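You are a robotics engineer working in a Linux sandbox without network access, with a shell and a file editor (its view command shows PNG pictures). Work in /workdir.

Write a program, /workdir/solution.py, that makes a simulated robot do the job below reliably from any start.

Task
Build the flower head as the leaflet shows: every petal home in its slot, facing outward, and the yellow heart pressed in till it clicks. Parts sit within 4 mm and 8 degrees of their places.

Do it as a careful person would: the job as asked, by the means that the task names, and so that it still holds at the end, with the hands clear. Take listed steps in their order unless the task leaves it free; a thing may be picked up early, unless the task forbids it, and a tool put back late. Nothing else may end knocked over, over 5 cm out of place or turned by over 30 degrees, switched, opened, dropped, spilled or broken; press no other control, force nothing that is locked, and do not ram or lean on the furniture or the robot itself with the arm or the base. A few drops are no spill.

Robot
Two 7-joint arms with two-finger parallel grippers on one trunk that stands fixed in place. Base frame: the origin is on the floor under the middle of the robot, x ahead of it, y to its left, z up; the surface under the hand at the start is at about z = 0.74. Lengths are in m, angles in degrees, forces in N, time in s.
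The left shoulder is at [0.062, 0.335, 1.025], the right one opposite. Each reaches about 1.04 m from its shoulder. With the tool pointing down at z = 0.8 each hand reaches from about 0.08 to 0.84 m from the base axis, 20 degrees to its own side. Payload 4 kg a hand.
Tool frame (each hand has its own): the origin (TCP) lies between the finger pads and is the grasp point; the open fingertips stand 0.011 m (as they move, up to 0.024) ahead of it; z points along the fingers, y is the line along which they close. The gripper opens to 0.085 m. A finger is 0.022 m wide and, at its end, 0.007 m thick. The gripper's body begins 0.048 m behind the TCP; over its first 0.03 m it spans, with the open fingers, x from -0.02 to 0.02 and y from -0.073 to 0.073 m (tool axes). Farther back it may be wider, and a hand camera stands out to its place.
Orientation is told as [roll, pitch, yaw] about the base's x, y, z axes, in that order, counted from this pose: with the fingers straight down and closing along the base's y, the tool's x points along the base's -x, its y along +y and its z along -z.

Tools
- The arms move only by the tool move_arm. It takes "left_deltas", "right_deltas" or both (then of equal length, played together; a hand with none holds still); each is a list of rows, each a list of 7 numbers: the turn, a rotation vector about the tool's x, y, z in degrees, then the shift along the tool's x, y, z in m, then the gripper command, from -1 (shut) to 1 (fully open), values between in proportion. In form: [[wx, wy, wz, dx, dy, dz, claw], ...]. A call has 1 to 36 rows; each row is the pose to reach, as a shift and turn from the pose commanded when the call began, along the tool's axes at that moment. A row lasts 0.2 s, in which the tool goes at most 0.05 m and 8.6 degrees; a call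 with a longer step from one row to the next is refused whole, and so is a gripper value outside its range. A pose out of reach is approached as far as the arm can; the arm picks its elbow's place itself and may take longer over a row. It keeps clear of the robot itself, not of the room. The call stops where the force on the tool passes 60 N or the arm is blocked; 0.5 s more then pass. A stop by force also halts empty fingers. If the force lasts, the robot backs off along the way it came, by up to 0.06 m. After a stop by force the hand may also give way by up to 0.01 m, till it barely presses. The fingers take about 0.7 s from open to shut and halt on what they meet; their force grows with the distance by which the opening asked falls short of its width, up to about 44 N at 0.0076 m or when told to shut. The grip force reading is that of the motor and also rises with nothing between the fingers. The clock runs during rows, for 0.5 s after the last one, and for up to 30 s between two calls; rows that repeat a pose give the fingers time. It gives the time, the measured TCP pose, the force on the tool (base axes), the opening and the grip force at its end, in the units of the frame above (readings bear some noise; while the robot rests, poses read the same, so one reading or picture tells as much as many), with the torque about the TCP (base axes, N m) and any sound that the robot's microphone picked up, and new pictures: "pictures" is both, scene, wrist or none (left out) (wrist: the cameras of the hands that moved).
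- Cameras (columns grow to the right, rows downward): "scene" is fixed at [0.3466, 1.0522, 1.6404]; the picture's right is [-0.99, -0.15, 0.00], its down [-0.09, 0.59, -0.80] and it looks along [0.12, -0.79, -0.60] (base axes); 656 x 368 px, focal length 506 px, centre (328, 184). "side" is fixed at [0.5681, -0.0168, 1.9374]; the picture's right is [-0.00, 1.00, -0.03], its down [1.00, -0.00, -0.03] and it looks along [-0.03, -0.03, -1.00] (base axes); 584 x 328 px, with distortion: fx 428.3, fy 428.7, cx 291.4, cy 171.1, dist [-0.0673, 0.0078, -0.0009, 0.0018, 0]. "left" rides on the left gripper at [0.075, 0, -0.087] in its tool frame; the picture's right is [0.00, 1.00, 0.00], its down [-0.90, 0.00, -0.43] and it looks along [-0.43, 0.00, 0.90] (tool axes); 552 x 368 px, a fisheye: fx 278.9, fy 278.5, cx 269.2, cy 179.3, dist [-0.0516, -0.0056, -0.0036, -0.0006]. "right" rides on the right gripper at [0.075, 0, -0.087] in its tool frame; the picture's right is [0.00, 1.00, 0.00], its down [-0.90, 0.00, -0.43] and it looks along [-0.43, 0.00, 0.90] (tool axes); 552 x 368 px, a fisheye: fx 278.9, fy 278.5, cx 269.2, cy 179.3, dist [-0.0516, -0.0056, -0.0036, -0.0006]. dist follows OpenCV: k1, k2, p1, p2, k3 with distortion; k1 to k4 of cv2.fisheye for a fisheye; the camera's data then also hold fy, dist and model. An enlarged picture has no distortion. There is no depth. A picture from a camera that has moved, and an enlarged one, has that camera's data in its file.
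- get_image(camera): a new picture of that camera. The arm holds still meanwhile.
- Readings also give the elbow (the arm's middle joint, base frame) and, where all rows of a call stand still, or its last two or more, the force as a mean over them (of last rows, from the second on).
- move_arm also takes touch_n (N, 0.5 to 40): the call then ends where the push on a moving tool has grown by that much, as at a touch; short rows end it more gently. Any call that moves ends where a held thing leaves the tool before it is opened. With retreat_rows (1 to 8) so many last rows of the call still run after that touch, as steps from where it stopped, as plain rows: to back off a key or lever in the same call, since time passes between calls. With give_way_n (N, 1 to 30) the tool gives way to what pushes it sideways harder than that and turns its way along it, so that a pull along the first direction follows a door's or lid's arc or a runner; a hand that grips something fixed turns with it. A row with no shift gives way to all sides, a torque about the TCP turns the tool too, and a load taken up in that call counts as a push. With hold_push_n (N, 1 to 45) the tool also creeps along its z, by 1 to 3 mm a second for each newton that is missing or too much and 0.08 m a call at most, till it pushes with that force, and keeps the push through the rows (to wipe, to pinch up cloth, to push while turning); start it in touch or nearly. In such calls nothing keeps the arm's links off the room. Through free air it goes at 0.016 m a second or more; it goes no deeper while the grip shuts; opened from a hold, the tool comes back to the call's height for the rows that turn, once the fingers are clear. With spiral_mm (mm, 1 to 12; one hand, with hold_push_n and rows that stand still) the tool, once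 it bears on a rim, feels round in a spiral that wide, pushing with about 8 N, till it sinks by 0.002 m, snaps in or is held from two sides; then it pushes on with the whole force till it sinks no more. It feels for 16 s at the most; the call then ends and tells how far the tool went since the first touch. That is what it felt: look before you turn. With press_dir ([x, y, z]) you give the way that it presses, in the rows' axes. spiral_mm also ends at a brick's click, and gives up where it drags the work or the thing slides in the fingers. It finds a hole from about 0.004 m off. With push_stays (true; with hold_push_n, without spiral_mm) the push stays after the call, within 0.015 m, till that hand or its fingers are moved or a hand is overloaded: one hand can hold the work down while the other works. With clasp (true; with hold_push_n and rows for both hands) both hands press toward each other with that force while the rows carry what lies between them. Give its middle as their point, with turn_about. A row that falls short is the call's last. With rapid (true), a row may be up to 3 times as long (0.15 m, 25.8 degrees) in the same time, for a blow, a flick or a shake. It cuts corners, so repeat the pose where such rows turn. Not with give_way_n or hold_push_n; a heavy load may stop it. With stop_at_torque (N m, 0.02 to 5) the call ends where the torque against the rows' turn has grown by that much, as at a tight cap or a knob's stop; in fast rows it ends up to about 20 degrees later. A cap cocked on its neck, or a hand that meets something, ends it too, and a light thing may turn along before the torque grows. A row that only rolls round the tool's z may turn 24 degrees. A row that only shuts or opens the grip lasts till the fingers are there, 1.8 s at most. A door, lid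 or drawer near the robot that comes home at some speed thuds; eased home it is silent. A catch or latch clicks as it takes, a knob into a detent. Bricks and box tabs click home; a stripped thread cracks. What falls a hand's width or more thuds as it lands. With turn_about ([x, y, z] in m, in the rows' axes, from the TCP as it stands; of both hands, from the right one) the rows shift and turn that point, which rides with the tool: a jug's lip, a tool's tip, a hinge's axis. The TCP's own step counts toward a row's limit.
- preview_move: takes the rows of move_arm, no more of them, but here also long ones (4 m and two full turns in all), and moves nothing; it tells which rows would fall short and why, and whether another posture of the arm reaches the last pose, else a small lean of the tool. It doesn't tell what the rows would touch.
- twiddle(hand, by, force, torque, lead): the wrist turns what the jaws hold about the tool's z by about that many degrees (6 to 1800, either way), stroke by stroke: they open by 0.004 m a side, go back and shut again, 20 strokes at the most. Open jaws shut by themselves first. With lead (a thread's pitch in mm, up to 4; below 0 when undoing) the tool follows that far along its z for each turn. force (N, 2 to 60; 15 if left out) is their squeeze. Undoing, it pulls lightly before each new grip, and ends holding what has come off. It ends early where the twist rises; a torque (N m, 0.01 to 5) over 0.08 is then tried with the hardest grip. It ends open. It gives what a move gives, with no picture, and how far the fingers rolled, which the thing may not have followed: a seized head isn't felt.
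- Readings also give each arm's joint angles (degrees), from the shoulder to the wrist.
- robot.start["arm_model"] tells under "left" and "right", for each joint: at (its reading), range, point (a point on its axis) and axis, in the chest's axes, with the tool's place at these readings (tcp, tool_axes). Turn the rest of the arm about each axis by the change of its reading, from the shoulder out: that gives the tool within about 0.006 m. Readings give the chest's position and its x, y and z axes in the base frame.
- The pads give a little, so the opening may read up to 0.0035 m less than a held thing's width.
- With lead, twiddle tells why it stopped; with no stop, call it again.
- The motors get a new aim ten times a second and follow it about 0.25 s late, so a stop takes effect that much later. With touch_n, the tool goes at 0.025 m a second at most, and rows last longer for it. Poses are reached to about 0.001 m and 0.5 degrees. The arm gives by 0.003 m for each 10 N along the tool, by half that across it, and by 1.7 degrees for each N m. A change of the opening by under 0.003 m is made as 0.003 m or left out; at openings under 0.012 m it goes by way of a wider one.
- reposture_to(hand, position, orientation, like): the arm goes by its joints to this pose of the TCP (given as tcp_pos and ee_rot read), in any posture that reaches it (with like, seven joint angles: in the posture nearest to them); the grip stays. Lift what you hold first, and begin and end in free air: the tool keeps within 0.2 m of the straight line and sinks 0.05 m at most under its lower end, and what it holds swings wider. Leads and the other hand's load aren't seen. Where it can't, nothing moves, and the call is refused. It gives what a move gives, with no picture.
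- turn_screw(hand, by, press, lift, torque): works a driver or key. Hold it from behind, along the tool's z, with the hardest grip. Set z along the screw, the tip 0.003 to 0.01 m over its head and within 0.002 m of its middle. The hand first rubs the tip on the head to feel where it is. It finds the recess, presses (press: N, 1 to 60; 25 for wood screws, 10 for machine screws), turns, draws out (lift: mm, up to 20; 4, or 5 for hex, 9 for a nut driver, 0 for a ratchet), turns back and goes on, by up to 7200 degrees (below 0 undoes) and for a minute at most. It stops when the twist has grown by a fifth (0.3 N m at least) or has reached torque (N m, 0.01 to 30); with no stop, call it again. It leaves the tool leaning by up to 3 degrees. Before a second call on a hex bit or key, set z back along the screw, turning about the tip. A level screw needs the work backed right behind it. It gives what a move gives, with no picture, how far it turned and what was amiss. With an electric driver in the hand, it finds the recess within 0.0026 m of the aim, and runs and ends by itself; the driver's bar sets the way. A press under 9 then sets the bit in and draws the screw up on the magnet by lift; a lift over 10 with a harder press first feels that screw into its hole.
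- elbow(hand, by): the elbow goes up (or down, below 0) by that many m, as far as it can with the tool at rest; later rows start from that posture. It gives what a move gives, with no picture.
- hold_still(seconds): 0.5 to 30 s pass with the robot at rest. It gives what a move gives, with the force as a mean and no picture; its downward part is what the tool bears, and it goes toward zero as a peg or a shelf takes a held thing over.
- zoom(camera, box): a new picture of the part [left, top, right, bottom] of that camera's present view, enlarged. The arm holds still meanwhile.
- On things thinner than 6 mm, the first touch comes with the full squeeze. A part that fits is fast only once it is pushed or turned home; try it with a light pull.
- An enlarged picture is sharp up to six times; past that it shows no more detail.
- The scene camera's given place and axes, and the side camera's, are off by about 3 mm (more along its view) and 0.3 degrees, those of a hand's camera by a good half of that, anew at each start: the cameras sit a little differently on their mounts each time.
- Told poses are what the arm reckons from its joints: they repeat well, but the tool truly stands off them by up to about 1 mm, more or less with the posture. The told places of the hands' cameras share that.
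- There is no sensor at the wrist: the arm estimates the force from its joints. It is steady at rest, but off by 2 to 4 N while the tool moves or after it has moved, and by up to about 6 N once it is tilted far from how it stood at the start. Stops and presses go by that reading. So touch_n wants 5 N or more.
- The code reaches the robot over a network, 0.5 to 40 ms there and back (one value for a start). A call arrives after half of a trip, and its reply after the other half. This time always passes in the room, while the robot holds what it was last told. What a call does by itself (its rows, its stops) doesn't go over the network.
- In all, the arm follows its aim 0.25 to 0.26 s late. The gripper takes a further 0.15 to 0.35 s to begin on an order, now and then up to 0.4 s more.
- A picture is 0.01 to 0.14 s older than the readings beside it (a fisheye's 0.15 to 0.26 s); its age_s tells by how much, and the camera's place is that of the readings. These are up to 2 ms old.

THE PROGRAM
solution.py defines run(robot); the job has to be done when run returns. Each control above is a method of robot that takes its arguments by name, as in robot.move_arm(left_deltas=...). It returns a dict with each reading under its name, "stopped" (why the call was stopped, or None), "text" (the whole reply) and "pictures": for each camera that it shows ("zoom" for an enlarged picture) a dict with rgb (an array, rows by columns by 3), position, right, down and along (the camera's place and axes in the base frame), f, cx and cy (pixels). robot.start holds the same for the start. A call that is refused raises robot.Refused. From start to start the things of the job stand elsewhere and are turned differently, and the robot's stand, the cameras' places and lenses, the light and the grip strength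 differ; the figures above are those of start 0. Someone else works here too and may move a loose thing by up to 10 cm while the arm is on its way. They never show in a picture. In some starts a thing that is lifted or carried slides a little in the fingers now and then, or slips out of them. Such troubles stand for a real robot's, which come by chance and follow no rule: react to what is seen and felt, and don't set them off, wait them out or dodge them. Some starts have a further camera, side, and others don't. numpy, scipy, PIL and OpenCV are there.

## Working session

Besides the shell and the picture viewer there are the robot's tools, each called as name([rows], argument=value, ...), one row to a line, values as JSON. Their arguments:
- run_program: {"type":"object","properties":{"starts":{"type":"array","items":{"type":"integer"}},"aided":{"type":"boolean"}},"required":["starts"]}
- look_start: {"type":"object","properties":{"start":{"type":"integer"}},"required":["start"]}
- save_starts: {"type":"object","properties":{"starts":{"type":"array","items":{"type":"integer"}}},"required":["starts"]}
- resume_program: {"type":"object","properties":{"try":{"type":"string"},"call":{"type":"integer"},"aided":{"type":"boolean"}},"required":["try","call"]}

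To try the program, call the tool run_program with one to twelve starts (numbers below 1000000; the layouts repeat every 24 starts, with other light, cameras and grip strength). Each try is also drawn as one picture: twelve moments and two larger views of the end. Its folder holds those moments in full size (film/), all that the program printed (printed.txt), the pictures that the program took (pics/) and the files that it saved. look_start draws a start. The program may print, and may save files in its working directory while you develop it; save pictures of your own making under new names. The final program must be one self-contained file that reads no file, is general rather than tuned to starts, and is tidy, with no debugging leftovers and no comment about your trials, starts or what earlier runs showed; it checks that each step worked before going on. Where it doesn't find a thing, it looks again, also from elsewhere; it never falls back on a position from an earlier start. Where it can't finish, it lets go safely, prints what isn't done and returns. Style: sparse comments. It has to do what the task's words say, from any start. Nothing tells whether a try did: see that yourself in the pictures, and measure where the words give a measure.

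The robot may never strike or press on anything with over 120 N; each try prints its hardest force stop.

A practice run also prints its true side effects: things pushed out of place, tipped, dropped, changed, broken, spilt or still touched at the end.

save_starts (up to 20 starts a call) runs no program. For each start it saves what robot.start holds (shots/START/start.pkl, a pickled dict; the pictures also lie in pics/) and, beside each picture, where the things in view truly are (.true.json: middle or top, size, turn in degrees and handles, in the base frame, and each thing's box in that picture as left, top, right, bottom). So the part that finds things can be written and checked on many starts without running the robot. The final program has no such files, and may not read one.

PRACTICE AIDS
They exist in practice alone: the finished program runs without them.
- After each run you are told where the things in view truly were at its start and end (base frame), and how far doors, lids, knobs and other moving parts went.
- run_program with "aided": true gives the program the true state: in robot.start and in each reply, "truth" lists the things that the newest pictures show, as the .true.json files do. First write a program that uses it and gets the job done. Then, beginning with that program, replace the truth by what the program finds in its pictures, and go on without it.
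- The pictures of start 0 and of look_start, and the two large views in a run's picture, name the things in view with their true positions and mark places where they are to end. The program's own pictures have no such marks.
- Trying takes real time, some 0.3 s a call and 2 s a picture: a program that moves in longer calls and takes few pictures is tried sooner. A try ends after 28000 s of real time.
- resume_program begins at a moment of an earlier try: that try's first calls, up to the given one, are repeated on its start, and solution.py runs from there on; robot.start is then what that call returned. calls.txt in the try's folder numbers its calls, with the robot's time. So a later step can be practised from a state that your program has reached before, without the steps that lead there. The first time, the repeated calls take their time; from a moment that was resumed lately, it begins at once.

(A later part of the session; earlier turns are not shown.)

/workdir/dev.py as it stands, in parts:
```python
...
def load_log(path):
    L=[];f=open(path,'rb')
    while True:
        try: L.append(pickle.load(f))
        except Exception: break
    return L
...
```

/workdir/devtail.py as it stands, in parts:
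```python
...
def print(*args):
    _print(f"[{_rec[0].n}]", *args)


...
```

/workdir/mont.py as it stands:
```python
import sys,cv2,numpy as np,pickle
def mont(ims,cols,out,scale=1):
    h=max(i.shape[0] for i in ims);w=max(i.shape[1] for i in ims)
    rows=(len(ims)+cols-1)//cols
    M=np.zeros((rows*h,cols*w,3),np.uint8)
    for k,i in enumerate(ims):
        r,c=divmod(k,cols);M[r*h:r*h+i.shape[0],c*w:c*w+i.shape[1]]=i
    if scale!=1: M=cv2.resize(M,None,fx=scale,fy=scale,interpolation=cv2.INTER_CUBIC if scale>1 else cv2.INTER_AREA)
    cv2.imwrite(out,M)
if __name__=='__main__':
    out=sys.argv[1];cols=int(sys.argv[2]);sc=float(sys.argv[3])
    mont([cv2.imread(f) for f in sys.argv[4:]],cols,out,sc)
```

```bash
cd /workdir && cat src/c_world.py
```

```text
# ---------------------------------------------------------------- finding things

BOARD_HALF = np.array([0.1825, 0.4425])
STAND_HEIGHT, BRINK = 0.0165, 0.14
STANDS = np.array([  # on the board, from its middle (mm): petals' stands, then the heart's
    *product((-112, 1, 114), (324, 418)), (114, 230), *product((26, 126), (-179, -268, -357)),
    *product((-61,), (-191, -271, -351)), (-136, -231), (-136, -311), (-100, 204)]) * MM
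STAND_KINDS = np.repeat((LARGE, MEDIUM, SMALL, HEART), [ring[0] for ring in RINGS]).tolist()
LEAFLET_HALF_WIDTH, LEAFLET_LENGTH, LEAFLET_LEAN = 0.21, 0.308, 30
LEAFLET_DRAWINGS = (("green", 152, 210, 32), ("petal", 50, 205, 36), ("petal", -50, 205, 38),
                    ("petal", -151, 205, 38), ("petal", 151, 68, 35), ("petal", 26, 85, 48),
                    ("petal", -126, 72, 47))
AREA_X, AREA_Y = (0.17, 1.0), (-0.7, 0.7)


def agreement(views, images, points, least=1):
    """The mean of the images at these points, over the views that see them."""
    total, count = np.zeros((2, *points.shape[:-1]), np.float32)
    for view, image in zip(views, images):
        pixels = view.project(points)
        seen = sample(view.clear, pixels)
        total += seen * sample(image, pixels)
        count += seen
    return total / np.maximum(count, least)


def climb(score, start, steps, rounds=4):
    """Grid search round the best so far, with ever finer steps."""
    best = np.array(start, float)
    pattern = grid(*[np.arange(-2, 3)] * len(best)).reshape(-1, len(best))
    for n in range(rounds):
        options = best + pattern * steps / 2 ** n
        scores = score(options)
        best = options[scores.argmax()]
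    return best, scores.max()


def placed(options, points):
    """The points, for each option of x, y and bearing in degrees."""
    angle = np.radians(options[:, 2:])
    x, y, z = points.T
    return np.stack([options[:, :1] + x * np.cos(angle) - y * np.sin(angle),
                     options[:, 1:2] + x * np.sin(angle) + y * np.cos(angle), z + 0 * angle], -1)


def probe_score(views, probes, options):
    return sum(weight * agreement(views, [v.masks[colour] for v in views],
                                  placed(options, points)).mean(1)
               for colour, points, weight in probes)


def find_board(views):
    plane = grid(np.arange(*AREA_X, 0.005), np.arange(*AREA_Y, 0.005), [BOARD_Z])[:, :, 0]
    wood = agreement(views, [v.masks["wood"] - 0.5 * v.masks["grey"] for v in views], plane)
    share = uniform_filter(wood, tuple((BOARD_HALF / 0.0025).astype(int)), mode="constant")
    if share.max() < 0.3:
        return None
    probes = []
    for margin, weight in ((-6, 1), (-2, 1), (2, -1), (6, -1)):
        corners = rectangle(*(BOARD_HALF + margin * MM), BOARD_Z)
        probes.append(("wood", np.linspace(corners, np.roll(corners, 1, 0), 30).reshape(-1, 3),
                       weight))
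    start = [*plane.reshape(-1, 3)[share.argmax(), :2], 0]
    (x, y, bearing), _ = climb(lambda o: probe_score(views, probes, o), start, (0.005, 0.005, 2))
    return shift(x, y, BOARD_Z) @ turn("z", bearing)


def find_leaflet(views, board):
    """The frame of the sheet behind the board: y along its lower edge, z up its face."""
    sheet = shift(z=TABLE_Z) @ turn("y", LEAFLET_LEAN)
    probes, blank = [], []
    for colour, y, z, radius in LEAFLET_DRAWINGS:
        ring = [(circle(r, 0, 8)[:, ::-1] + [0, y, z]) * MM for r in (radius - 9, radius + 16)]
        probes.append((colour, apply(sheet, ring[0]), 1 / 7))
        blank.append(apply(sheet, ring[1]))
    probes.append(("grey", np.concatenate(blank), 1))
    options = grid(board[0, 3] + np.arange(0.17, 0.35, 0.015),
                   board[1, 3] + np.arange(-0.24, 0.25, 0.02), np.arange(-24, 25, 6)).reshape(-1, 3)
    starts = options[np.argsort(-probe_score(views, probes, options))[:3]]
    (x, y, bearing), score = max((climb(lambda o: probe_score(views, probes, o), start,
                                        (0.008, 0.008, 3), 3) for start in starts),
                                 key=lambda found: found[1])
    return shift(x, y) @ turn("z", bearing) @ sheet if score > 1.1 else None


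def resting(kind, attitude):
    """The part in that attitude with its lowest point at height 0 and its middle at x = y = 0."""
    shape = SHAPES[kind]
    x, y, _ = apply(attitude, shape.middle)
    return shift(-x, -y, -apply(attitude, shape.cloud)[:, 2].min()) @ attitude


def attitudes(kind, unusual):
    lying = LYING_PITCH[kind]
    if kind == HEART:
        return [turn("y", pitch) for pitch in ((30, 55, 105, 135, 180) if unusual else (0, lying))]
    if not unusual:
        return [turn("y", pitch) for pitch in (2.5, *range(lying + 17, 10, -17))]
    return [turn("XY", roll, pitch) for roll in (-70, -35, 0, 35, 70)
            for pitch in range(0, 360, 30 if abs(roll) < 50 else 60)]


def best_views(views, point, things=()):
    """The views that see the point: first near and steep ones, with no thing in the way."""
    def rank(view):
        covered = sample(view.cover(things), view.project(point))
        return norm(view.eye - point) / unit(view.eye - point)[2] ** 2 * (1 + 3 * covered)

    return sorted((view for view in views if view.sees(point)), key=rank)[:7]


def paleness(thing, views):
    ratios = []
    for view in views:
        area = cv2.erode(view.draw(thing), np.ones((3, 3))) & view.clear & view.masks["petal"]
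        red, green, blue = view.picture["rgb"][area > 0].T.astype(float)
        ratios.append((green + blue) / (2 * red + 1))
    ratios = np.concatenate(ratios)
    return np.median(ratios) if len(ratios) else 0.0


class World:
    """What is known of the table: fixed things, the hub, seated parts and loose parts."""

    def __init__(self):
        self.board = self.leaflet = self.hub = None
        self.seated, self.loose = {}, []
        self.attempts = Counter()  # for each seat and each place on the board
        room = grid(*(np.arange(*span, 0.02) for span in ((0.2, 1), (-0.8, 0.8), (0.86, 1.01))))
        self.clutter = room[room[..., 2] < 0.87 + (room[..., 0] - 0.62).clip(0)]

    @property
    def things(self):
        return [self.hub, *self.seated.values(), *self.loose] if self.hub else []

    def others(self, thing):
        return [other for other in self.things if other is not thing]

    def seat_pose(self, kind, index):
        return self.hub.pose @ seat(kind, index)

    def seated_part(self, kind, index):
        return Thing(kind, self.seat_pose(kind, index) @ turn("y", SEATED_PITCH[kind]), sunk=True)

    def free_seats(self, kind):
        return [index for index in range(RINGS[kind][0]) if (kind, index) not in self.seated]

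    def missing(self):
        counts = Counter(thing.kind for thing in self.things)
        return [kind for kind, ring in enumerate(RINGS) if counts[kind] < ring[0]]

    def off_board(self, points):
        """How far the points lie beyond the board's edge; negative on the board."""
        return (np.abs(apply(inv(self.board), points)[..., :2]) - BOARD_HALF).max(-1)

    def brink(self, points):
        """How far the points lie in the strip along the board's front, where the table ends."""
        return np.maximum(0, BRINK - BOARD_HALF[0] - apply(inv(self.board), points)[..., 0])

    def floor(self, points):
        return np.where(self.off_board(points) < 2 * MM, BOARD_Z, TABLE_Z)

    def stand_places(self):
        return apply(self.board, np.c_[STANDS, np.full(len(STANDS), STAND_HEIGHT)])

    def fixed_cloud(self):
        if self.board is None:
            return self.clutter
        stand = skin(np.array([rectangle(half, half * 0.66, z)[[0, 1, 2, 3, 0]] for half, z in (
            (0.016, 0), (0.016, STAND_HEIGHT), (0, STAND_HEIGHT))]), 3 * MM)
        ring = skin(np.array([circle(radius, z) for radius, z in (
            (0.0145, 0), (0.0145, STAND_HEIGHT), (0, STAND_HEIGHT))]), 3 * MM)
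        pieces = [(ring if n == len(STANDS) else stand) + [x, y, 0]
                  for n, (x, y) in enumerate(STANDS, 1)]
        corners = rectangle(*BOARD_HALF, 0)
        pieces.append(np.linspace(corners, np.roll(corners, 1, 0), 200).reshape(-1, 3))
        pieces = [apply(self.board, np.concatenate(pieces)), self.clutter]
        if self.leaflet is not None:
            half = LEAFLET_HALF_WIDTH + 0.012
            face = grid([-0.008], np.arange(-half, half + MM, 0.012),
                        np.linspace(0.01, LEAFLET_LENGTH + 0.012, 28)).reshape(-1, 3)
            face = apply(self.leaflet, face)
            sides = [face[rows] * [1, 1, share] + UP * TABLE_Z * (1 - share)
                     for rows in (slice(28), slice(-28, None)) for share in np.arange(0, 1, 0.06)]
            pieces += [face, *sides]
        return np.concatenate(pieces)

    def hide_leaflet(self, views):
        if self.leaflet is None:
            return
        face = grid([0], np.linspace(-1, 1, 9) * (LEAFLET_HALF_WIDTH - 0.01),
                    np.linspace(0.015, LEAFLET_LENGTH, 7))[0]
        for view in views:
            mask, points = np.zeros(view.size, np.uint8), apply(self.leaflet, face)
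            ahead = (points - view.eye) @ view.camera[:3, 2] > 0.02
            pixels = view.project(points)
            for i, j in product(range(8), range(6)):
                if ahead[i:i + 2, j:j + 2].all():
                    fill(mask, pixels[i:i + 2, j:j + 2].reshape(4, 2))
            view.clear &= 1 - mask

    def place_hub(self, pose):
        for thing in self.seated.values():
            thing.pose = pose @ inv(self.hub.pose) @ thing.pose
        self.hub.pose = pose

    def match_hub(self, views, others, leeway, reaches, **options):
        """The hub's pose by its slots and by the petals that were seated last, and its merit."""
        hub, seated = replace(self.hub), list(self.seated.values())
        riders = [thing for thing in seated if thing.kind < HEART][-7:]
        match = fit(hub, views, [*seated, *others], leeway, reaches, riders=riders, **options)
        return hub.pose, match

    def fit_hub(self, views, others=(), mount=None):
        """Refines the hub's pose; False, with nothing changed, where it isn't there."""
        pose, match = self.match_hub(views, others, (5, 5, 0.3, 0.1, 0.1, 2), (5, 3, 2, 1, 1),
                                     mount=mount)
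        if match.support > 0.55:
            self.place_hub(pose)
        return match.support > 0.55

    def find_hub(self, views):
        top = RINGS[SMALL][2] + BOARD_Z
        plane = grid(np.arange(*AREA_X, 0.003), np.arange(*AREA_Y, 0.003), [top])[:, :, 0]
        green = agreement(views, [v.masks["green"] for v in views], plane, min(2, len(views)))
        green = cv2.GaussianBlur(green, (0, 0), 4 if self.seated else 12)
        probes = []
        for kind in (LARGE, MEDIUM, SMALL, HEART):
            free = [seat(kind, index) for index in self.free_seats(kind)]
            if free:
                rims = [apply(pose, circle(9.5 * MM, BOARD_Z, 4) @ turn("z", 45)[:3, :3])
                        for pose in free]
                slots = [apply(pose, [[0, y * MM, BOARD_Z] for y in (-4, 0, 4)]) for pose in free]
                probes += [("green", np.concatenate(slots), -1), ("green", np.concatenate(rims), 1),
                           ("petal", np.concatenate(slots), -1)]
        for (kind, index), thing in self.seated.items():
            probes += [(colour, apply(seat(kind, index), points[::3]) + UP * BOARD_Z, weight / 3)
                       for colour, points, weight in thing.shape.probes]
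        probes = [(colour, np.concatenate([p for c, p, w in probes if (c, w) == (colour, weight)]),
                   weight * sum((c, w) == (colour, weight) for c, _, w in probes))
                  for colour, weight in dict.fromkeys((c, w) for c, _, w in probes)]
        found = []
        for _ in range(3):
            seed = plane.reshape(-1, 3)[green.argmax()]
            green[norm(plane - seed, axis=2) < 0.03] = 0
            near = [view for view in views if view.sees(seed)]
            near = sorted(near, key=lambda view: -unit(view.eye - seed)[2])[:3]
            if not near:
                break
            steps = np.arange(-0.012, 0.0121, 0.004)
            options = grid(seed[0] + steps, seed[1] + steps, np.arange(0, 360, 4)).reshape(-1, 3)
            for start in options[np.argsort(-probe_score(near, probes, options))[:3]]:
                found.append(climb(lambda o: probe_score(near, probes, o), start,
                                   (0.002, 0.002, 2), 2))
        before = self.hub
        for (x, y, bearing), _ in sorted(found, key=lambda entry: -entry[1])[:3]:
            self.hub = self.hub or Thing(HUB, np.eye(4))
            was = self.hub.pose
            self.place_hub(shift(x, y, BOARD_Z) @ turn("z", bearing))
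            if self.fit_hub(best_views(views, self.hub.middle)):
                return True
            self.place_hub(was)
        self.hub = before
        return False

    def evidence(self, views, colour, known, kinds):
        """1 where the colour shows unexplained, 0.5 where a known thing may hide it.

        Where only one kind is sought, its shade also counts on top of the rings under it."""
        images = []
        for view in views:
            hidden = grow(view.cover([t for t in known if t.kind != HUB]), 1)
            if len(kinds) == 1:
                others = [t for t in known if t.kind >= kinds[0] or t in self.loose]
                hidden &= grow(view.cover(others), 1) | (view.shades != kinds[0])
            shown = view.masks[colour].astype(np.float32)
            shown[(view.draw(self.hub) > 0) & (shown == 0)] = 0.3
            images.append(np.where(hidden, np.float32(0.5), shown))
        return images

    def guesses(self, views, seed, kinds, known, unusual):
        """The likeliest poses of a part whose middle lies near the seed."""
        step = np.array([3, 3, 4]) * MM
        base = float(self.floor(seed))
        levels = [base] if seed[2] < BOARD_Z + 0.075 else np.arange(-0.045, 0, 0.012) + seed[2]
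        low = np.r_[seed[:2] - 36 * step[:2], levels[0] - 2 * step[2]]
        space = low + grid(np.arange(73), np.arange(73), np.arange(40)) * step
        strides = np.array([73 * 40, 40, 1])
        colours = {colour for kind in kinds for colour, _, _ in SHAPES[kind].probes}
        fields = {colour: agreement(views, self.evidence(views, colour, known, kinds), space)
                  for colour in colours}
        nudges = grid(np.arange(-6, 7, 2), np.arange(-6, 7, 2), [0]).reshape(-1, 3)
        bearings = np.c_[np.tile(seed[:2], (24, 1)), np.arange(24) * 15]
        found = []
        for kind, level in product(kinds, levels):
            for attitude in attitudes(kind, unusual):
                pose = shift(z=level) @ resting(kind, attitude)
                scores = 0
                for colour, points, weight in SHAPES[kind].probes:
                    cells = np.rint((placed(bearings, apply(pose, points)) - low) / step) @ strides
                    cells = cells.astype(int)[:, None] + (nudges @ strides)[:, None]
                    scores = scores + weight * fields[colour].take(cells, mode="clip").mean(2)
                best = scores.max(1)
                peaks = np.flatnonzero((best >= np.roll(best, 1)) & (best >= np.roll(best, -1)))
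                for n in peaks[np.argsort(-best[peaks])[:2]]:
                    x, y = seed[:2] + (nudges[scores[n].argmax()] * step)[:2]
                    found.append((best[n], Thing(kind, shift(x, y) @ turn("z", 15 * n) @ pose)))
        return [thing for _, thing in sorted(found, key=lambda entry: -entry[0])]

    def in_slot(self, thing):
        slots = [self.seat_pose(thing.kind, index)[:3, 3] for index in self.free_seats(thing.kind)]
        gap = norm(np.array([*self.stand_places(), *slots]) - thing.pose[:3, 3], axis=1).min()
        return thing.pose[2, 2] > 0.95 and gap < 0.012

    def fit_part(self, thing, views, others, reaches, leeway=(10, 10, 6, 15, 15, 15)):
        """Refines a part's pose and tells how well the pictures bear it out, from 0 to 1."""
        thing.sunk = thing.sunk or self.in_slot(thing)
        match = fit(thing, views, others, leeway, reaches)
        if thing.kind == HEART:
            x, y, z = thing.pose[:3, 2]
            thing.pose = shift(*thing.pose[:3, 3]) @ turn(
                "ZY", *np.degrees([np.arctan2(y, x), np.arccos(np.clip(z, -1, 1))]))
        if match.count < 20 or min(thing.pose[2, 3], thing.middle[2] + 0.01) < TABLE_Z - 3 * MM:
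            return 0.0
        return match.support * filled(thing, views, others) ** 2

    def identify(self, views, seed, kinds, known):
        near = [t for t in known if norm(t.middle - seed) < 0.25]
        views = best_views(views, seed, near)[:4]
        best, best_score = None, 0.45
        for unusual in (False, True) if views else ():
            for thing in self.guesses(views, seed, kinds, near, unusual)[:8]:
                score = self.fit_part(thing, views, near, (9, 7, 5, 3, 2, 2))
                lift = thing.cloud[:, 2].min() - TABLE_Z
                if self.off_board(thing.middle) > 0.06 and lift > 0.015:
                    continue  # nothing there for it to lie on
                if score > best_score and thing.kind != HEART:
                    pale = paleness(thing, views)
                    score *= 1 - 0.4 * ((pale > PALENESS[1]) != (thing.kind == SMALL))
                if score > best_score:
                    best, best_score = thing, score
                if best_score > 0.85:
                    return best
            if best_score > 0.7:
                break
        return best

    def find_parts(self, views):
        """Lists the loose parts anew; returns the places of unexplained colour near the board."""
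        self.loose, unexplained = [], []
        for kind, place in zip(STAND_KINDS, self.stand_places()):
            pose = moved(self.board @ turn("ZY", -90, 2.5), place - self.board[:3, 3])
            thing = Thing(kind, pose, True)
            near = best_views(views, thing.middle)
            if near and filled(thing, near, self.things) > 0.6 and self.fit_part(
                    thing, near, self.things, (5, 3, 2, 2), (4, 4, 2, 3, 3, 3)) > 0.6:
                self.loose.append(thing)
        step = 0.005
        space = grid(np.arange(*AREA_X, step), np.arange(*AREA_Y, step),
                     np.arange(0.757, 0.93, 0.014))
        from_hub = norm(space[..., :2] - self.hub.pose[:2, 3], axis=-1)
        usable = (space[..., 2] < 0.835) | (from_hub < 0.15)
        pixels = [np.rint(view.project(space[usable])).astype(np.int16) for view in views]
        seen = np.array([sample(view.clear, at) for view, at in zip(views, pixels)])
        for kinds in ([HEART], [LARGE, MEDIUM, SMALL], [MEDIUM], [SMALL]):
            colour, tried = SHAPES[kinds[0]].probes[0][0], np.zeros(space.shape[:2], bool)
            for _ in range(40):
                if len(kinds) == 1 and kinds[0] not in self.missing():
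                    break
                images = self.evidence(views, colour, self.things, kinds)
                values = np.array([sample(image, at) for image, at in zip(images, pixels)]) * seen
                fresh = (values == 1).sum(0)
                field = np.zeros(usable.shape, np.float32)
                field[usable] = fresh * (fresh >= 2) * (values.sum(0) >= 0.62 * seen.sum(0)) * (
                    ((values == 0) & seen).sum(0) <= 0.2 * seen.sum(0))
                depth = distance_transform_edt(field.max(2) > 0) * ~tried
                if depth.max() * step < 0.011:
                    break
                depth += cv2.GaussianBlur(depth, (0, 0), 2)
                i, j = np.unravel_index(np.argmax(depth * ~tried), depth.shape)
                column = field[max(i - 3, 0):i + 4, max(j - 3, 0):j + 4].sum((0, 1))
                seed = space[i, j, column.argmax()]
                tried |= norm(space[:, :, 0, :2] - seed[:2], axis=2) < 0.02
                thing = self.identify(views, seed, kinds, self.things)
                if thing:
                    self.loose.append(thing)
                else:
                    unexplained.append((seed, kinds))
        for thing in list(self.loose):
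            near = best_views(views, thing.middle)
            if self.fit_part(thing, near, self.others(thing), (3, 2, 2)) < 0.4:
                self.loose.remove(thing)
                unexplained.append((thing.middle, [thing.kind]))
        self.settle_board()
        return sorted(((place, kinds) for place, kinds in unexplained
                       if self.off_board(place) < (0.1 if place[2] < BOARD_Z + 0.04 else 0)),
                      key=lambda entry: max(0, self.off_board(entry[0])))

    def settle_board(self):
        """Standing petals show more exactly than the board's edges where the stands are."""
        feet = np.array([t.pose[:3, 3] for t in self.loose if t.sunk and t.kind != HEART])
        if len(feet) < 4:
            return
        for _ in range(2):
            stands = self.stand_places()
            misses = feet - stands[norm(feet[:, None] - stands, axis=2).argmin(1)]
            arms = np.cross(UP, feet - misses - self.board[:3, 3])
            rows = np.c_[np.tile(np.eye(2), (len(feet), 1)), arms[:, :2].ravel()]
            x, y, angle = np.linalg.solve(rows.T @ rows + 0.01 * np.eye(3),
                                          rows.T @ misses[:, :2].ravel())
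            self.board = moved(self.board, (x, y, 0), angle * UP)

    def find_clutter(self, views, spared):
        """Other things on the table; seen from one side, they may seem to reach over parts."""
        space = grid(np.arange(AREA_X[0], 1.1, 0.01), np.arange(-0.85, 0.75, 0.01),
                     np.arange(0.775, 1.04, 0.012))
        images = [grow(view.masks["petal"] | view.masks["green"], 2)
                  & (1 - grow(view.cover(self.things), 5)) for view in views]
        solid = agreement(views, images, space, 3) > 0.85
        solid = np.maximum.accumulate(solid[..., ::-1], 2)[..., ::-1]
        for part in self.loose:
            solid &= norm((space - part.middle)[..., :2], axis=-1) >= spared
        self.clutter = space[solid]
```

```bash
cd /workdir && python3 - <<'E'
from dev import *
L=load_log('runs/040_start23/log.pkl')
for n in range(1,16):
    name,kw,r=L[n]
    print(n,name,{k:(np.round(v,3).tolist() if k in('position','orientation','like') else v) for k,v in kw.items() if 'deltas' not in k})
    if isinstance(r,dict) and 'text' in r: print('   ',r.get('stopped'), r.get('left_joint angles'), r.get('left_tcp_pos'))
print(L[10][2]['text'])
E
```

```text
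1 reposture_to {'hand': 'left', 'position': [0.528, 0.396, 0.93], 'orientation': [-0.108, 60.093, 79.963], 'like': [-40.525, 57.248, -16.637, 67.369, -31.089, 97.068, 134.004]}
    None [-41.3, 57.9, -18.1, 67.0, -30.1, 96.6, 133.4] [0.5284, 0.3964, 0.9299]
2 move_arm {}
    None [-41.1, 62.1, -17.8, 67.8, -28.8, 92.8, 136.3] [0.5285, 0.3959, 0.8825]
3 move_arm {}
    None [-40.8, 70.0, -17.4, 66.7, -26.9, 87.4, 140.4] [0.5286, 0.3956, 0.8011]
4 zoom {'camera': 'left', 'box': [207.3940807825452, 113.87026936845513, 329.236521035912, 235.71270962182194]}
    None None None
5 move_arm {}
    None [-40.8, 70.0, -17.4, 66.8, -26.9, 87.4, 140.4] [0.5286, 0.3956, 0.8012]
6 move_arm {}
    None [-76.6, 114.8, -84.2, 144.9, -25.5, -65.6, 128.6] [0.5135, 0.3462, 0.7979]
7 reposture_to {'hand': 'right', 'position': [0.25, -0.56, 1.08], 'orientation': [0.0, -0.0, 140.0], 'like': [45.745, -17.967, 74.57, 101.779, 17.415, 83.463, -13.97]}
    None [-76.7, 114.8, -84.1, 144.9, -25.6, -65.4, 128.7] [0.5133, 0.346, 0.7977]
8 move_arm {}
    None [-76.7, 114.8, -84.1, 144.9, -25.6, -65.4, 128.6] [0.5133, 0.346, 0.7976]
9 move_arm {}
    None [-75.8, 111.8, -84.3, 145.1, -26.1, -65.0, 125.9] [0.5149, 0.347, 0.8061]
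10 reposture_to {'hand': 'left', 'position': [0.527, 0.085, 0.929], 'orientation': [52.512, 47.162, 174.516], 'like': [-46.64, 65.335, -73.02, 124.617, 16.457, -5.292, 22.487]}
    None [-45.5, 67.0, -71.9, 123.0, 16.1, -5.2, 24.3] [0.5273, 0.0857, 0.9297]
11 reposture_to {'hand': 'left', 'position': [0.507, 0.096, 0.906], 'orientation': [24.786, 23.17, 162.624], 'like': [-31.49, 42.935, -66.82, 113.567, 37.557, 24.608, -28.313]}
    None [-29.5, 43.6, -63.8, 111.9, 34.3, 23.6, -24.1] [0.5072, 0.0924, 0.9068]
12 reposture_to {'hand': 'left', 'position': [0.564, 0.182, 1.06], 'orientation': [0.0, 38.0, -169.69], 'like': [-17.48, 18.869, -61.739, 104.134, 59.014, 54.416, -80.925]}
    None [-13.7, 19.3, -56.7, 102.9, 58.7, 53.0, -80.0] [0.5647, 0.1818, 1.0599]
13 move_arm {}
    None [-13.7, 19.3, -56.7, 102.9, 58.7, 53.0, -80.0] [0.5647, 0.1817, 1.0598]
14 move_arm {}
    None [-13.7, 19.3, -56.7, 102.9, 58.7, 53.0, -80.0] [0.5648, 0.1818, 1.0598]
15 get_image {'camera': 'left'}
    None None None
time_s: 1623.0
left_tcp_pos: [0.5273, 0.0857, 0.9297]
left_ee_rot: [52.4, 47.2, 174.5]
left_ft_force: [-1.6, -1.5, 1.5]
left_torque: [0.09, -0.25, 0.46]
left_grip_width: 0.0585
left_gripper_force: 0.2
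left_joint angles: [-45.5, 67.0, -71.9, 123.0, 16.1, -5.2, 24.3]
left_elbow: [0.3229, 0.6109, 1.195]
right_tcp_pos: [0.2504, -0.5598, 1.08]
right_ee_rot: [0.0, -0.1, 140.0]
right_ft_force: [-0.3, -1.6, -0.7]
right_torque: [0.15, -0.02, -0.04]
right_grip_width: 0.085
right_gripper_force: 0.0
right_joint angles: [45.6, -22.4, 71.3, 103.2, 21.2, 84.8, -17.8]
right_elbow: [-0.0411, -0.447, 1.4159]
chest position: [0.0001, -0.0002, 1.0247]
chest axes: [[1.0, 0.0, 0.0], [0.0, 1.0, 0.0], [0.0, 0.0, 1.0]]
```

```bash
cd /workdir && cat dev.py t43.py; grep -h "PICK.*heart" runs/03[4-8]*/printed.txt | awk '{print $5,$6,$7}' | sort | uniq -c; python3 - <<'E'
from dev import *
L=load_log('runs/040_start23/log.pkl')
for n in (6,9): print(L[n][2]['text'],'\n', L[n][1]['left_deltas'][0],L[n][1]['left_deltas'][-1])
E
```

```text
import os
os.environ['OMP_NUM_THREADS']=os.environ['OPENBLAS_NUM_THREADS']='1'
import glob,pickle,time,sys,types
import numpy as np,cv2
from mont import mont
np.set_printoptions(precision=3,suppress=True,linewidth=170)
src=''.join(open(f).read() for f in sorted(glob.glob('/workdir/src/*.py')))
if open('/workdir/core.py').read()!=src:
    open(f'/workdir/core{os.getpid()}.tmp','w').write(src);os.replace(f'/workdir/core{os.getpid()}.tmp','/workdir/core.py')
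from core import *
import core
DOWNP=turn('y',180)
def toolpose(r,h): return shift(*r[h+'_tcp_pos'])@turn('xyz',*r[h+'_ee_rot'])@DOWNP
CAM=shift(0.075,0,-0.087);CAM[:3,:3]=np.array([[0,1,0],[-0.9032,0,-0.4293],[-0.4293,0,0.9032]]).T
def load_survey(path):
    S=pickle.load(open(path,'rb'));mounts={'left':np.eye(4),'right':np.eye(4)};V={}
    for n,r in S[1:]:
        h=n.split('_')[1];v=View(list(r['pictures'].values())[0],mounts[h]);v.grippers=[(v.told@inv(CAM),0.085)];V[n]=v
    return S[0][1],V,mounts
def overlay(v,things,scale=1,clear=True):
    im=cv2.resize(v.picture['rgb'][...,::-1],None,fx=scale,fy=scale,interpolation=cv2.INTER_CUBIC)
    for t in things:
        for e in t.shape.edges:
            u=(v.project(apply(t.pose,e[:2]))+.5)*scale-.5
            if np.abs(u).max()<3000: cv2.line(im,tuple(map(int,u[0]*16)),tuple(map(int,u[1]*16)),[(255,255,0),(255,0,0),(0,0,0),(255,0,255),(0,255,255),(0,255,255)][t.kind],1,cv2.LINE_AA,4)
    if clear:
        c,_=cv2.findContours(cv2.resize(v.clear,None,fx=scale,fy=scale),cv2.RETR_LIST,cv2.CHAIN_APPROX_NONE);cv2.drawContours(im,c,-1,(0,160,255),1)
    return im
def load_log(path):
    L=[];f=open(path,'rb')
    while True:
        try: L.append(pickle.load(f))
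        except Exception: break
    return L
def unpack(r):
    if not isinstance(r,dict) or not r.get('pictures'): return r
    r=dict(r);r['pictures']={k:{**p,'rgb':cv2.imdecode(p['rgb'],1)} for k,p in r['pictures'].items()};return r
class Diverged(BaseException): pass
class Replay:
    class Refused(Exception): pass
    def __init__(s,run,strict=True,stop=None):
        s.log=load_log(f'/workdir/runs/{run}/log.pkl');s.start=unpack(s.log[0][2]);s.n=0;s.last=s.start;s.stop=stop;s.strict=strict
    def __getattr__(s,name):
        def call(**kw):
            s.n+=1
            if s.n>=len(s.log) or s.n==s.stop: raise Diverged('end')
            n,k,r=s.log[s.n]
            if n!=name: raise Diverged(f'{s.n}: {name} instead of {n}')
            if isinstance(r,str): raise s.Refused(r)
            s.last=unpack(r);return s.last
        return call
class Fake:
    """kinematic stand-in without pictures"""
    class Refused(Exception): pass
    def __init__(s,start):
        s.start=start;s.state=dict(start);s.arms={h:Arm(h,start) for h in('left','right')};s.t=0;s.trace=[]
    def put(s,h,T,q):
        s.state=dict(s.state);s.state[h+'_tcp_pos']=T[:3,3].tolist();s.state[h+'_ee_rot']=Rotation.from_matrix((T@DOWN)[:3,:3]).as_euler('xyz',degrees=True).tolist();s.state[h+'_joint angles']=list(q);s.arms[h].read(s.state);return s.state
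    def move_arm(s,**kw):
        h='left' if 'left_deltas' in kw else 'right';r=np.array(kw[h+'_deltas'][-1]);a=s.arms[h]
        T=a.tool@moved(np.eye(4),r[3:6],np.radians(r[:3]));s.t+=0.5+0.2*len(kw[h+'_deltas']);s.trace.append(('move',h,T[:3,3]));return s.put(h,T,a.nearest(T,a.joints))
    def reposture_to(s,hand,position,orientation,like):
        d=np.abs(np.array(like)-s.arms[hand].joints).max();s.t+=1+d/40;s.trace.append(('repo',hand,np.array(position),np.round(like),round(d)));return s.put(hand,shift(*position)@turn('xyz',*orientation)@DOWN,like)
    def get_image(s,camera): return {'pictures':{camera:s.start['pictures'][camera]}}
    def zoom(s,camera,box): return {'pictures':{'zoom':s.start['pictures'][camera]}}
from dev import *
def states(run):
    f=open(f'runs/{run}/states.pkl','rb');S=[]
    while True:
        try:S.append(pickle.load(f))
        except Exception:break
    return S
def job_at(run,n,k=0):
    s=[pickle.loads(s) for m,s in states(run) if m==n][k]
    j=Job.__new__(Job);j.__dict__.update(s);return j
if __name__=='__main__':
    j=job_at('036_start14',489);arm=j.arms[1];part=arm.held;w=j.world
    print(arm.aim[:3,3],tilt(arm.aim),arm.joints,j.arms[0].aim[:3,3], 'board',w.board[:3,3],'leaflet',w.leaflet[:3,3])
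    _,pose,rest=j.planner().best_spot(arm,part,arm.grip,np.zeros(1))
    tool=pose@arm.grip.settled;goal=raised(tool,HOVER);print(goal[:3,3],tilt(goal))
    obstacles=j.obstacles();partner=j.partner(arm);avoid=partner.body(partner.joints)
    for route in routes(arm,goal,(tool,)):
        postures=np.array([q for _,q in route]);ahead=[arm.nearest(p,postures[-1]) for p in (goal,tool)]
        postures=np.r_[postures,ahead[:1]]
        way=np.array([arm.body(q) for a,b in zip(postures,postures[1:]) for q in np.linspace(a,b,int(np.abs(b-a).max()/4)+2)])
        d,i=obstacles.query(way[...,:3]);room=d-way[...,3]
        needed=np.clip(room[[0,-1]].min(0)-0.003,-0.01,0.012)
        k=np.unravel_index((room-needed).argmin(),room.shape)
        print([p[:3,3].round(3).tolist() for p,_ in route],np.round(postures[[0,-1]]),'gap',round(ball_gap(np.concatenate(way),avoid),3),'worst',k,len(way),round(room[k],3),round(needed[k[1]],3),obstacles.data[i[k]])
    print(w.clutter[norm(w.clutter[:,:2]-arm.aim[:2,3],axis=1)<0.25].shape)
      3 False head -180
      1 False head 120
      1 False head 165
     26 False head 20
      7 False head 30
      1 False head 40
      3 False head 60
     12 False head 75
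      8 False head 90
      1 True head 15
time_s: 1609.2
left_tcp_pos: [0.5135, 0.3462, 0.7979]
left_ee_rot: [0.2, 60.3, 161.4]
left_ft_force: [-1.7, -0.3, 0.5]
left_torque: [-0.26, -0.26, 0.12]
left_grip_width: 0.0585
left_gripper_force: 0.3
left_joint angles: [-76.6, 114.8, -84.2, 144.9, -25.5, -65.6, 128.6]
left_elbow: [0.139, 0.7071, 0.8541]
left hand out of reach, approached as far as the arm can: row 13 (row 13: joint 4 at its end (1 is at the shoulder); short by 0.005 m and 6.0 degrees)
right_tcp_pos: [0.3979, -0.1521, 1.0598]
right_ee_rot: [0.1, 32.0, -160.7]
right_ft_force: [-0.9, -2.5, -1.4]
right_torque: [0.31, -0.19, 0.05]
right_grip_width: 0.085
right_gripper_force: 0.1
right_joint angles: [-39.1, -18.4, -52.6, 120.3, -25.0, 40.7, 17.7]
right_elbow: [-0.0519, -0.2488, 1.422]
left joints allow a turn about the tool's z of: [110.0, -310.0]
chest position: [0.0001, -0.0002, 1.0247]
chest axes: [[1.0, 0.0, 0.0], [0.0, 1.0, 0.0], [0.0, 0.0, 1.0]] 
 [5.853952309655913, -0.006806047892267145, -3.355294692414435, 0.0018975319990929274, 0.0005840760605188011, 0.003877265543555608, 0.3647058823529412] [140.49485543174194, -0.16334514941439618, -80.52707261794643, 0.04554076797822798, 0.014017825452451227, 0.09305437304533204, 0.3647058823529412]
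time_s: 1617.2
left_tcp_pos: [0.5149, 0.347, 0.8061]
left_ee_rot: [0.1, 60.2, 161.3]
left_ft_force: [-0.9, -3.1, -1.7]
left_torque: [0.03, -0.47, 0.35]
left_grip_width: 0.0585
left_gripper_force: 0.0
left_joint angles: [-75.8, 111.8, -84.3, 145.1, -26.1, -65.0, 125.9]
left_elbow: [0.1459, 0.714, 0.8742]
left hand out of reach, approached as far as the arm can: row 1 (row 1: joint 4 at its end (1 is at the shoulder); short by 0.029 m and 0.0 degrees)
right_tcp_pos: [0.2504, -0.5598, 1.08]
right_ee_rot: [0.0, -0.1, 140.0]
right_ft_force: [0.0, -1.5, -0.5]
right_torque: [0.14, 0.04, -0.02]
right_grip_width: 0.085
right_gripper_force: 0.0
right_joint angles: [45.6, -22.4, 71.3, 103.2, 21.2, 84.8, -17.8]
right_elbow: [-0.0411, -0.447, 1.4159]
left joints allow a turn about the tool's z of: [110.0, -310.0]
chest position: [0.0001, -0.0002, 1.0247]
chest axes: [[1.0, 0.0, 0.0], [0.0, 1.0, 0.0], [0.0, 0.0, 1.0]] 
 [1.1309559763844506e-15, 4.1953187157205413e-16, -8.78675316126348e-16, 0.03295130413326908, -9.113764157775428e-05, -0.018842169028336617, 0.3647058823529412] [1.1309559763844506e-15, 4.1953187157205413e-16, -8.78675316126348e-16, 0.23065912893288298, -0.00063796349104428, -0.13189518319835597, 0.3647058823529412]
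```

```bash
cd /workdir && cat src/b_vision.py | sed -n 1,290p
```

```text
# ---------------------------------------------------------------- pictures

PALENESS = (0.21, 0.45)  # between the shades of large, medium and small petals


class View:
    """A picture with its camera, its colour maps and the robot's own parts that it shows."""

    def __init__(self, picture, mount, grippers=(), links=()):
        self.picture, self.mount = picture, mount
        self.grippers, self.links = grippers, links
        self.size = picture["rgb"].shape[:2]
        self.focal = np.array([picture["f"], picture.get("fy", picture["f"])])
        self.centre = np.array([picture["cx"], picture["cy"]]) - 0.5
        self.fisheye = picture.get("model") == "fisheye"
        self.told = shift(*picture["position"])
        u, _, vt = np.linalg.svd(np.c_[picture["right"], picture["down"], picture["along"]])
        self.told[:3, :3] = u @ vt
        self.drawn = {}

    @property
    def camera(self):
        return self.told @ self.mount

    @property
    def eye(self):
        return self.camera[:3, 3]

    def project(self, points):
        camera = self.camera
        local = (points - camera[:3, 3]) @ camera[:3, :3]
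        flat, depth = local[..., :2], local[..., 2:]
        if not self.fisheye:
            return np.clip(flat / np.maximum(depth, 1e-4) * self.focal + self.centre, -9e3, 9e3)
        radius = np.maximum(norm(flat, axis=-1, keepdims=True), 1e-9)
        angle = np.arctan2(radius, depth)
        bend = np.polyval([*self.picture["dist"][::-1], 1], np.minimum(angle, 1.2) ** 2)
        return flat * (angle * bend / radius) * self.focal + self.centre

    def scale(self, point):
        """Pixels to the metre at that point."""
        return self.focal[0] / norm(point - self.eye)

    def sees(self, point):
        return bool(sample(self.clear, self.project(point)))

    @cached_property
    def colours(self):
        red, green, blue = cv2.split(self.picture["rgb"].astype(np.float32))
        return {"petal": (red + blue) / 2 - green, "pale": (green + blue) / 2,
                "green": green - (red + blue) / 2, "yellow": 0.55 * green - blue}

    @cached_property
    def masks(self):
        smooth = cv2.GaussianBlur(self.picture["rgb"].astype(np.float32), (0, 0), 0.7)
        red, green, blue = cv2.split(smooth + 8)
        warm, cool = np.log(red / green), np.log(blue / green)
        masks = {"petal": (warm + 0.8 * cool > 0.22) & (warm > 0.15) & (red > 60),
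                 "green": (warm < -0.3) & (cool < -0.15) & (green > 40),
                 "yellow": (cool + 1.5 * np.abs(warm) < -0.38) & (np.abs(warm) < 0.3)
                 | (cool < -1.5) & (np.abs(warm - 0.2) < 0.65),
                 "wood": (np.abs(warm - 0.22) < 0.17) & (np.abs(cool + 0.42) < 0.27) & (red > 90),
                 "grey": (np.abs(warm) < 0.16) & (np.abs(cool) < 0.2) & (green > 75)}
        return {name: mask.astype(np.uint8) for name, mask in masks.items()}

    @cached_property
    def shades(self):
        """The kind of part that each pixel's colour points to; the petals grow paler inward."""
        red, green, blue = cv2.split(cv2.GaussianBlur(self.picture["rgb"], (0, 0), 0.7) + 0.5)
        kinds = np.digitize((green + blue) / (2 * red), PALENESS) * self.masks["petal"]
        kinds[self.masks["yellow"] > 0] = HEART
        return cv2.erode(kinds.astype(np.uint8), np.ones((3, 3)))

    @cached_property
    def clear(self):
        """Where the picture shows the room and not the robot or the lens's border."""
        return self.beside(self.grippers)

    def beside(self, grippers):
        hidden = np.zeros(self.size, np.uint8)
        camera = self.camera
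        for tool, opening in grippers:
            for box in apply(tool, box_points(opening, 3)):
                box = box[(box - camera[:3, 3]) @ camera[:3, 2] > 12 * MM]
                if len(box) > 2:
                    fill(hidden, self.project(box))
        for point in self.links:
            if (point - camera[:3, 3]) @ camera[:3, 2] > 0.03:
                fill(hidden, self.project(point + circle(0.05, 0, 8) @ camera[:3, :3].T))
        if self.fisheye:
            pixels = grid(*map(np.arange, self.size))[..., ::-1]
            hidden[norm((pixels - self.centre) / self.focal, axis=2) > 0.96] = 1
        return 1 - cv2.dilate(hidden, np.ones((7, 7)), borderValue=1)

    def blocked(self, points):
        """Whether a gripper stands between the camera and each of the points."""
        hit = np.zeros(len(points), bool)
        for tool, opening in self.grippers:
            centres, halves, axes = gripper_boxes(opening)
            start, end = ((apply(inv(tool), at) - centres[:, None]) @ axes
                          for at in (points, [self.eye]))
            walls = np.multiply.outer((-1, 1), halves[:, None] + 2 * MM)
            near, far = np.sort((walls - start) / (end - start + 1e-12), 0)
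            hit |= (near.max(2).clip(0) < far.min(2).clip(max=0.85)).any(0)
        return hit

    def draw(self, thing, colour=None):
        """The mask of the thing, or of its cells of one colour."""
        key = thing.kind, thing.sunk, colour, thing.pose.tobytes(), self.mount.tobytes()
        if key not in self.drawn:
            if len(self.drawn) > 45:
                self.drawn.clear()
            cells = [cell for shade, cell in thing.shape.cells if colour in (None, shade)
                     and not (thing.sunk and cell[:, 2].max() <= 0)]
            pixels = self.project(apply(thing.pose, np.concatenate(cells)))
            mask, first = np.zeros(self.size, np.uint8), 0
            if (pixels.max(0) > 0).all() and (pixels.min(0) < self.size[::-1]).all():
                for cell in cells:
                    fill(mask, pixels[first:first + len(cell)])
                    first += len(cell)
            self.drawn[key] = np.packbits(mask, axis=1)
        return np.unpackbits(self.drawn[key], axis=1, count=self.size[1])

    def cover(self, things):
        mask = np.zeros(self.size, np.uint8)
        for thing in things:
            mask |= self.draw(thing)
        return mask


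def fill(mask, pixels):
    cv2.fillConvexPoly(mask, cv2.convexHull((pixels * 16).astype(np.int32)), 1, shift=4)


def sample(image, pixels):
    column, row = np.moveaxis(np.rint(pixels).astype(int), -1, 0)
    inside = (row >= 0) & (row < image.shape[0]) & (column >= 0) & (column < image.shape[1])
    return image[row * inside, column * inside] * inside


def grow(mask, pixels):
    return cv2.dilate(mask, np.ones((2 * int(pixels) + 1,) * 2, np.uint8))


def find_edges(image, pixels, normals, reach):
    """How far along each normal the image falls most steeply; nan where it doesn't."""
    steps = np.arange(-reach - 3, reach + 3.01, 0.5)
    lines = (pixels[:, None] + steps[:, None] * normals[:, None]).astype(np.float32)
    values = cv2.remap(image, lines, None, cv2.INTER_LINEAR, borderMode=cv2.BORDER_REPLICATE)
    slope = -2 * gaussian_filter1d(values, 2, axis=1, order=1)
    before, here, after = slope[:, 5:-7], slope[:, 6:-6], slope[:, 7:-5]
    steps = steps[6:-6]
    merit = here * (here >= before) * (here > after) * np.exp(-0.7 * (steps / (reach + 1)) ** 2)
    best = np.arange(len(pixels)), merit.argmax(1)
    bend = np.minimum(before[best] - 2 * here[best] + after[best], -1e-6)
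    offset = steps[best[1]] + np.clip(0.25 * (before[best] - after[best]) / bend, -0.5, 0.5)
    return np.where((merit[best] > 0) & (here[best] > 3), offset, np.nan)


class Sight:
    """What one view can tell about one thing among others."""

    def __init__(self, view, thing, others):
        self.view = view
        self.scale = view.scale(thing.middle)
        low = BOARD_Z + 0.06
        darker = [o for o in others if HUB < o.kind < thing.kind < HEART]
        front = [o for o in others if o.kind >= thing.kind or (thing.held and o in darker)
                 or (thing.middle[2] < low and (thing.kind == HEART or o.middle[2] > low))]
        clear = view.beside(()) if thing.held else view.clear
        self.free = clear & (1 - grow(view.cover(front), 1 + self.scale * MM))
        self.behind = view.cover([o for o in darker if o not in front])

    def edges(self, thing, reach):
        """Outline points, their pixel gain for a shift, and the offset of the edge seen there."""
        view, shape, axes = self.view, thing.shape, thing.pose[:3, :3]
        a, b, face, other_face, inward = shape.edges.transpose(1, 0, 2)
        toward = apply(inv(thing.pose), view.eye) - a
        outline = (toward * face).sum(1) * (toward * other_face).sum(1) <= 0
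        if thing.sunk:
            outline &= np.minimum(a[:, 2], b[:, 2]) >= 0
        counts = np.clip(norm(b - a, axis=1) / max(3 / self.scale, 1.5 * MM), 1, 12).astype(int)
        counts *= outline
        which = np.repeat(np.arange(len(a)), counts)
        share = (np.arange(len(which)) - (np.cumsum(counts) - counts)[which] + 0.5) / counts[which]
        points = apply(thing.pose, a[which] + share[:, None] * (b - a)[which])
        pixels = view.project(points)
        gains = (view.project(points[:, None] + 1e-5 * np.eye(3)) - pixels[:, None]) / 1e-5
        along = unit(np.einsum("ni,nij->nj", (b - a)[which] @ axes.T, gains))
        normals = along[:, ::-1] * [1, -1]
        gains = np.einsum("nij,nj->ni", gains, normals)
        sign = -np.sign((gains * (inward[which] @ axes.T)).sum(1))[:, None]
        normals, gains = normals * sign, gains * sign
        outside = pixels + normals * (2 + 0.4 * MM * self.scale)
        keep = sample(self.free, outside) & sample(self.free, pixels - 2 * normals) > 0
        if thing.kind != HUB:
            keep &= sample(view.draw(thing), outside) == 0
        if thing.held:
            keep &= ~view.blocked(points)
        colours = np.where(sample(self.behind, outside), "pale", shape.edge_colours[which])
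        offsets = np.full(len(points), np.nan)
        for colour in set(colours[keep]):
            chosen = keep & (colours == colour)
            offsets[chosen] = find_edges(view.colours[colour], pixels[chosen], normals[chosen],
                                         int(np.clip(reach * self.scale, 2, 45)))
        return points[keep], gains[keep], offsets[keep]


@dataclass
class Match:
    support: float  # share of the outline that lies on an edge in the pictures
    count: float


def fit(thing, views, others, leeway, reaches, axes=np.eye(3), slop=0.7, mount=None, riders=()):
    """Moves the thing till its outline lies on the edges in the views.

    leeway: how far it may be off along and about the axes (mm, degrees). reaches: the search
    width of each round (mm). slop: how far each camera may be off (mm). A mount that is given
    is corrected too. The outlines of riders, which sit loosely on the thing, count less."""
    if not views:
        return Match(0.0, 0)
    sights = [(n, member, Sight(view, member, [o for o in others if o is not member]))
              for (n, view), member in product(enumerate(views), (thing, *riders))]
    sigma = np.r_[np.multiply(leeway[:3], MM), np.radians(leeway[3:]), [2 * MM] * 3, [0.003] * 3,
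                  np.repeat(np.broadcast_to(slop, len(views)), 3) * MM]
    whiten = np.diag(1 / sigma)
    whiten[:6, :6] = whiten[:6, :6] @ np.kron(np.eye(2), axes.T)
    prior, start, drift = whiten.T @ whiten, thing.pose, np.zeros(len(sigma))
    for reach in np.multiply(reaches, MM):
        rows, offsets, blurs, trusts = [], [], [], []
        for n, member, sight in sights:
            own, rides = slice(12 + 3 * n, 15 + 3 * n), member is not thing
            pose = moved(thing.pose, drift[own])
            seen = replace(member, pose=pose @ inv(start) @ member.pose if rides else pose)
            points, gains, offset = sight.edges(seen, reach + rides * MM)
            row = np.zeros((len(points), len(sigma)))
            row[:, :6] = np.c_[gains, np.cross(points - pose[:3, 3], gains)]
            row[:, own] = gains
            if mount is not None:
                frame, rays = sight.view.camera[:3, :3], points - sight.view.eye
                row[:, 6:12] = -np.c_[gains @ frame, np.cross(rays, gains) @ frame]
            rows.append(row)
            offsets.append(offset)
            blurs.append(np.full(len(points), 0.45 + (0.25 + 0.5 * rides) * MM * sight.scale))
            trusts.append(np.full(len(points), 0.2 if rides else 1.0))
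        rows, offsets, blurs, trusts = map(np.concatenate, (rows, offsets, blurs, trusts))
        count, found = trusts.sum(), ~np.isnan(offsets)
        rows, offsets = rows[found] / blurs[found, None], offsets[found] / blurs[found]
        drift[:6] = difference(start, thing.pose)
        if mount is not None:
            drift[6:12] = difference(np.eye(4), mount)
        step = np.zeros(len(sigma))
        for slack in (4, 2, 1, 1):
            misses = offsets - rows @ step
            weights = 0.5 * trusts[found] / (1 + (misses / max(1, slack * reach / (5 * MM))) ** 2)
            normal = rows.T @ (rows * weights[:, None]) + prior
            step = np.linalg.solve(normal, rows.T @ (weights * offsets) - prior @ drift)
        drift += step
        thing.pose = moved(thing.pose, step[:3], step[3:6])
        if mount is not None:
            mount[:] = mount @ moved(np.eye(4), step[6:9], step[9:12])
    hits = trusts[found] @ (np.abs(offsets - rows @ step) < 1.3)
    return Match(hits / max(count, 12), count)


def filled(thing, views, others):
    """The share of the thing's visible area that has its colour."""
    right = total = 0.0
    for view in views:
        free = Sight(view, thing, others).free
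        weight = 1 / view.scale(thing.middle) ** 2
        for colour in {shade for shade, _ in thing.shape.cells}:
            area = cv2.erode(view.draw(thing, colour), np.ones((3, 3))) & free
            shown = view.masks[colour] if thing.kind < HEART else (
                view.masks["green"] | view.masks["yellow"])
            right += weight * cv2.countNonZero(area & shown)
            total += weight * cv2.countNonZero(area)
    return right / max(total, 1e-4)
```

```bash
cd /workdir && python3 - <<'E'
from dev import *
for run in sorted(glob.glob('runs/03[2-9]_*')):
    try: L=load_log(run+'/log.pkl')
    except Exception: continue
    for n,(name,kw,r) in enumerate(L):
        if isinstance(r,dict) and 'out of reach' in r.get('text',''):
            print(run,n,name,[l for l in r['text'].split('\n') if 'out of reach' in l][0][:170], len(kw.get('left_deltas',kw.get('right_deltas',[]))))
    del L
E
```

```text
runs/036_start17 656 move_arm left hand out of reach, approached as far as the arm can: row 2 (row 2: the arm would meet the other arm; short by 0.033 m and 0.0 degrees) 4
```

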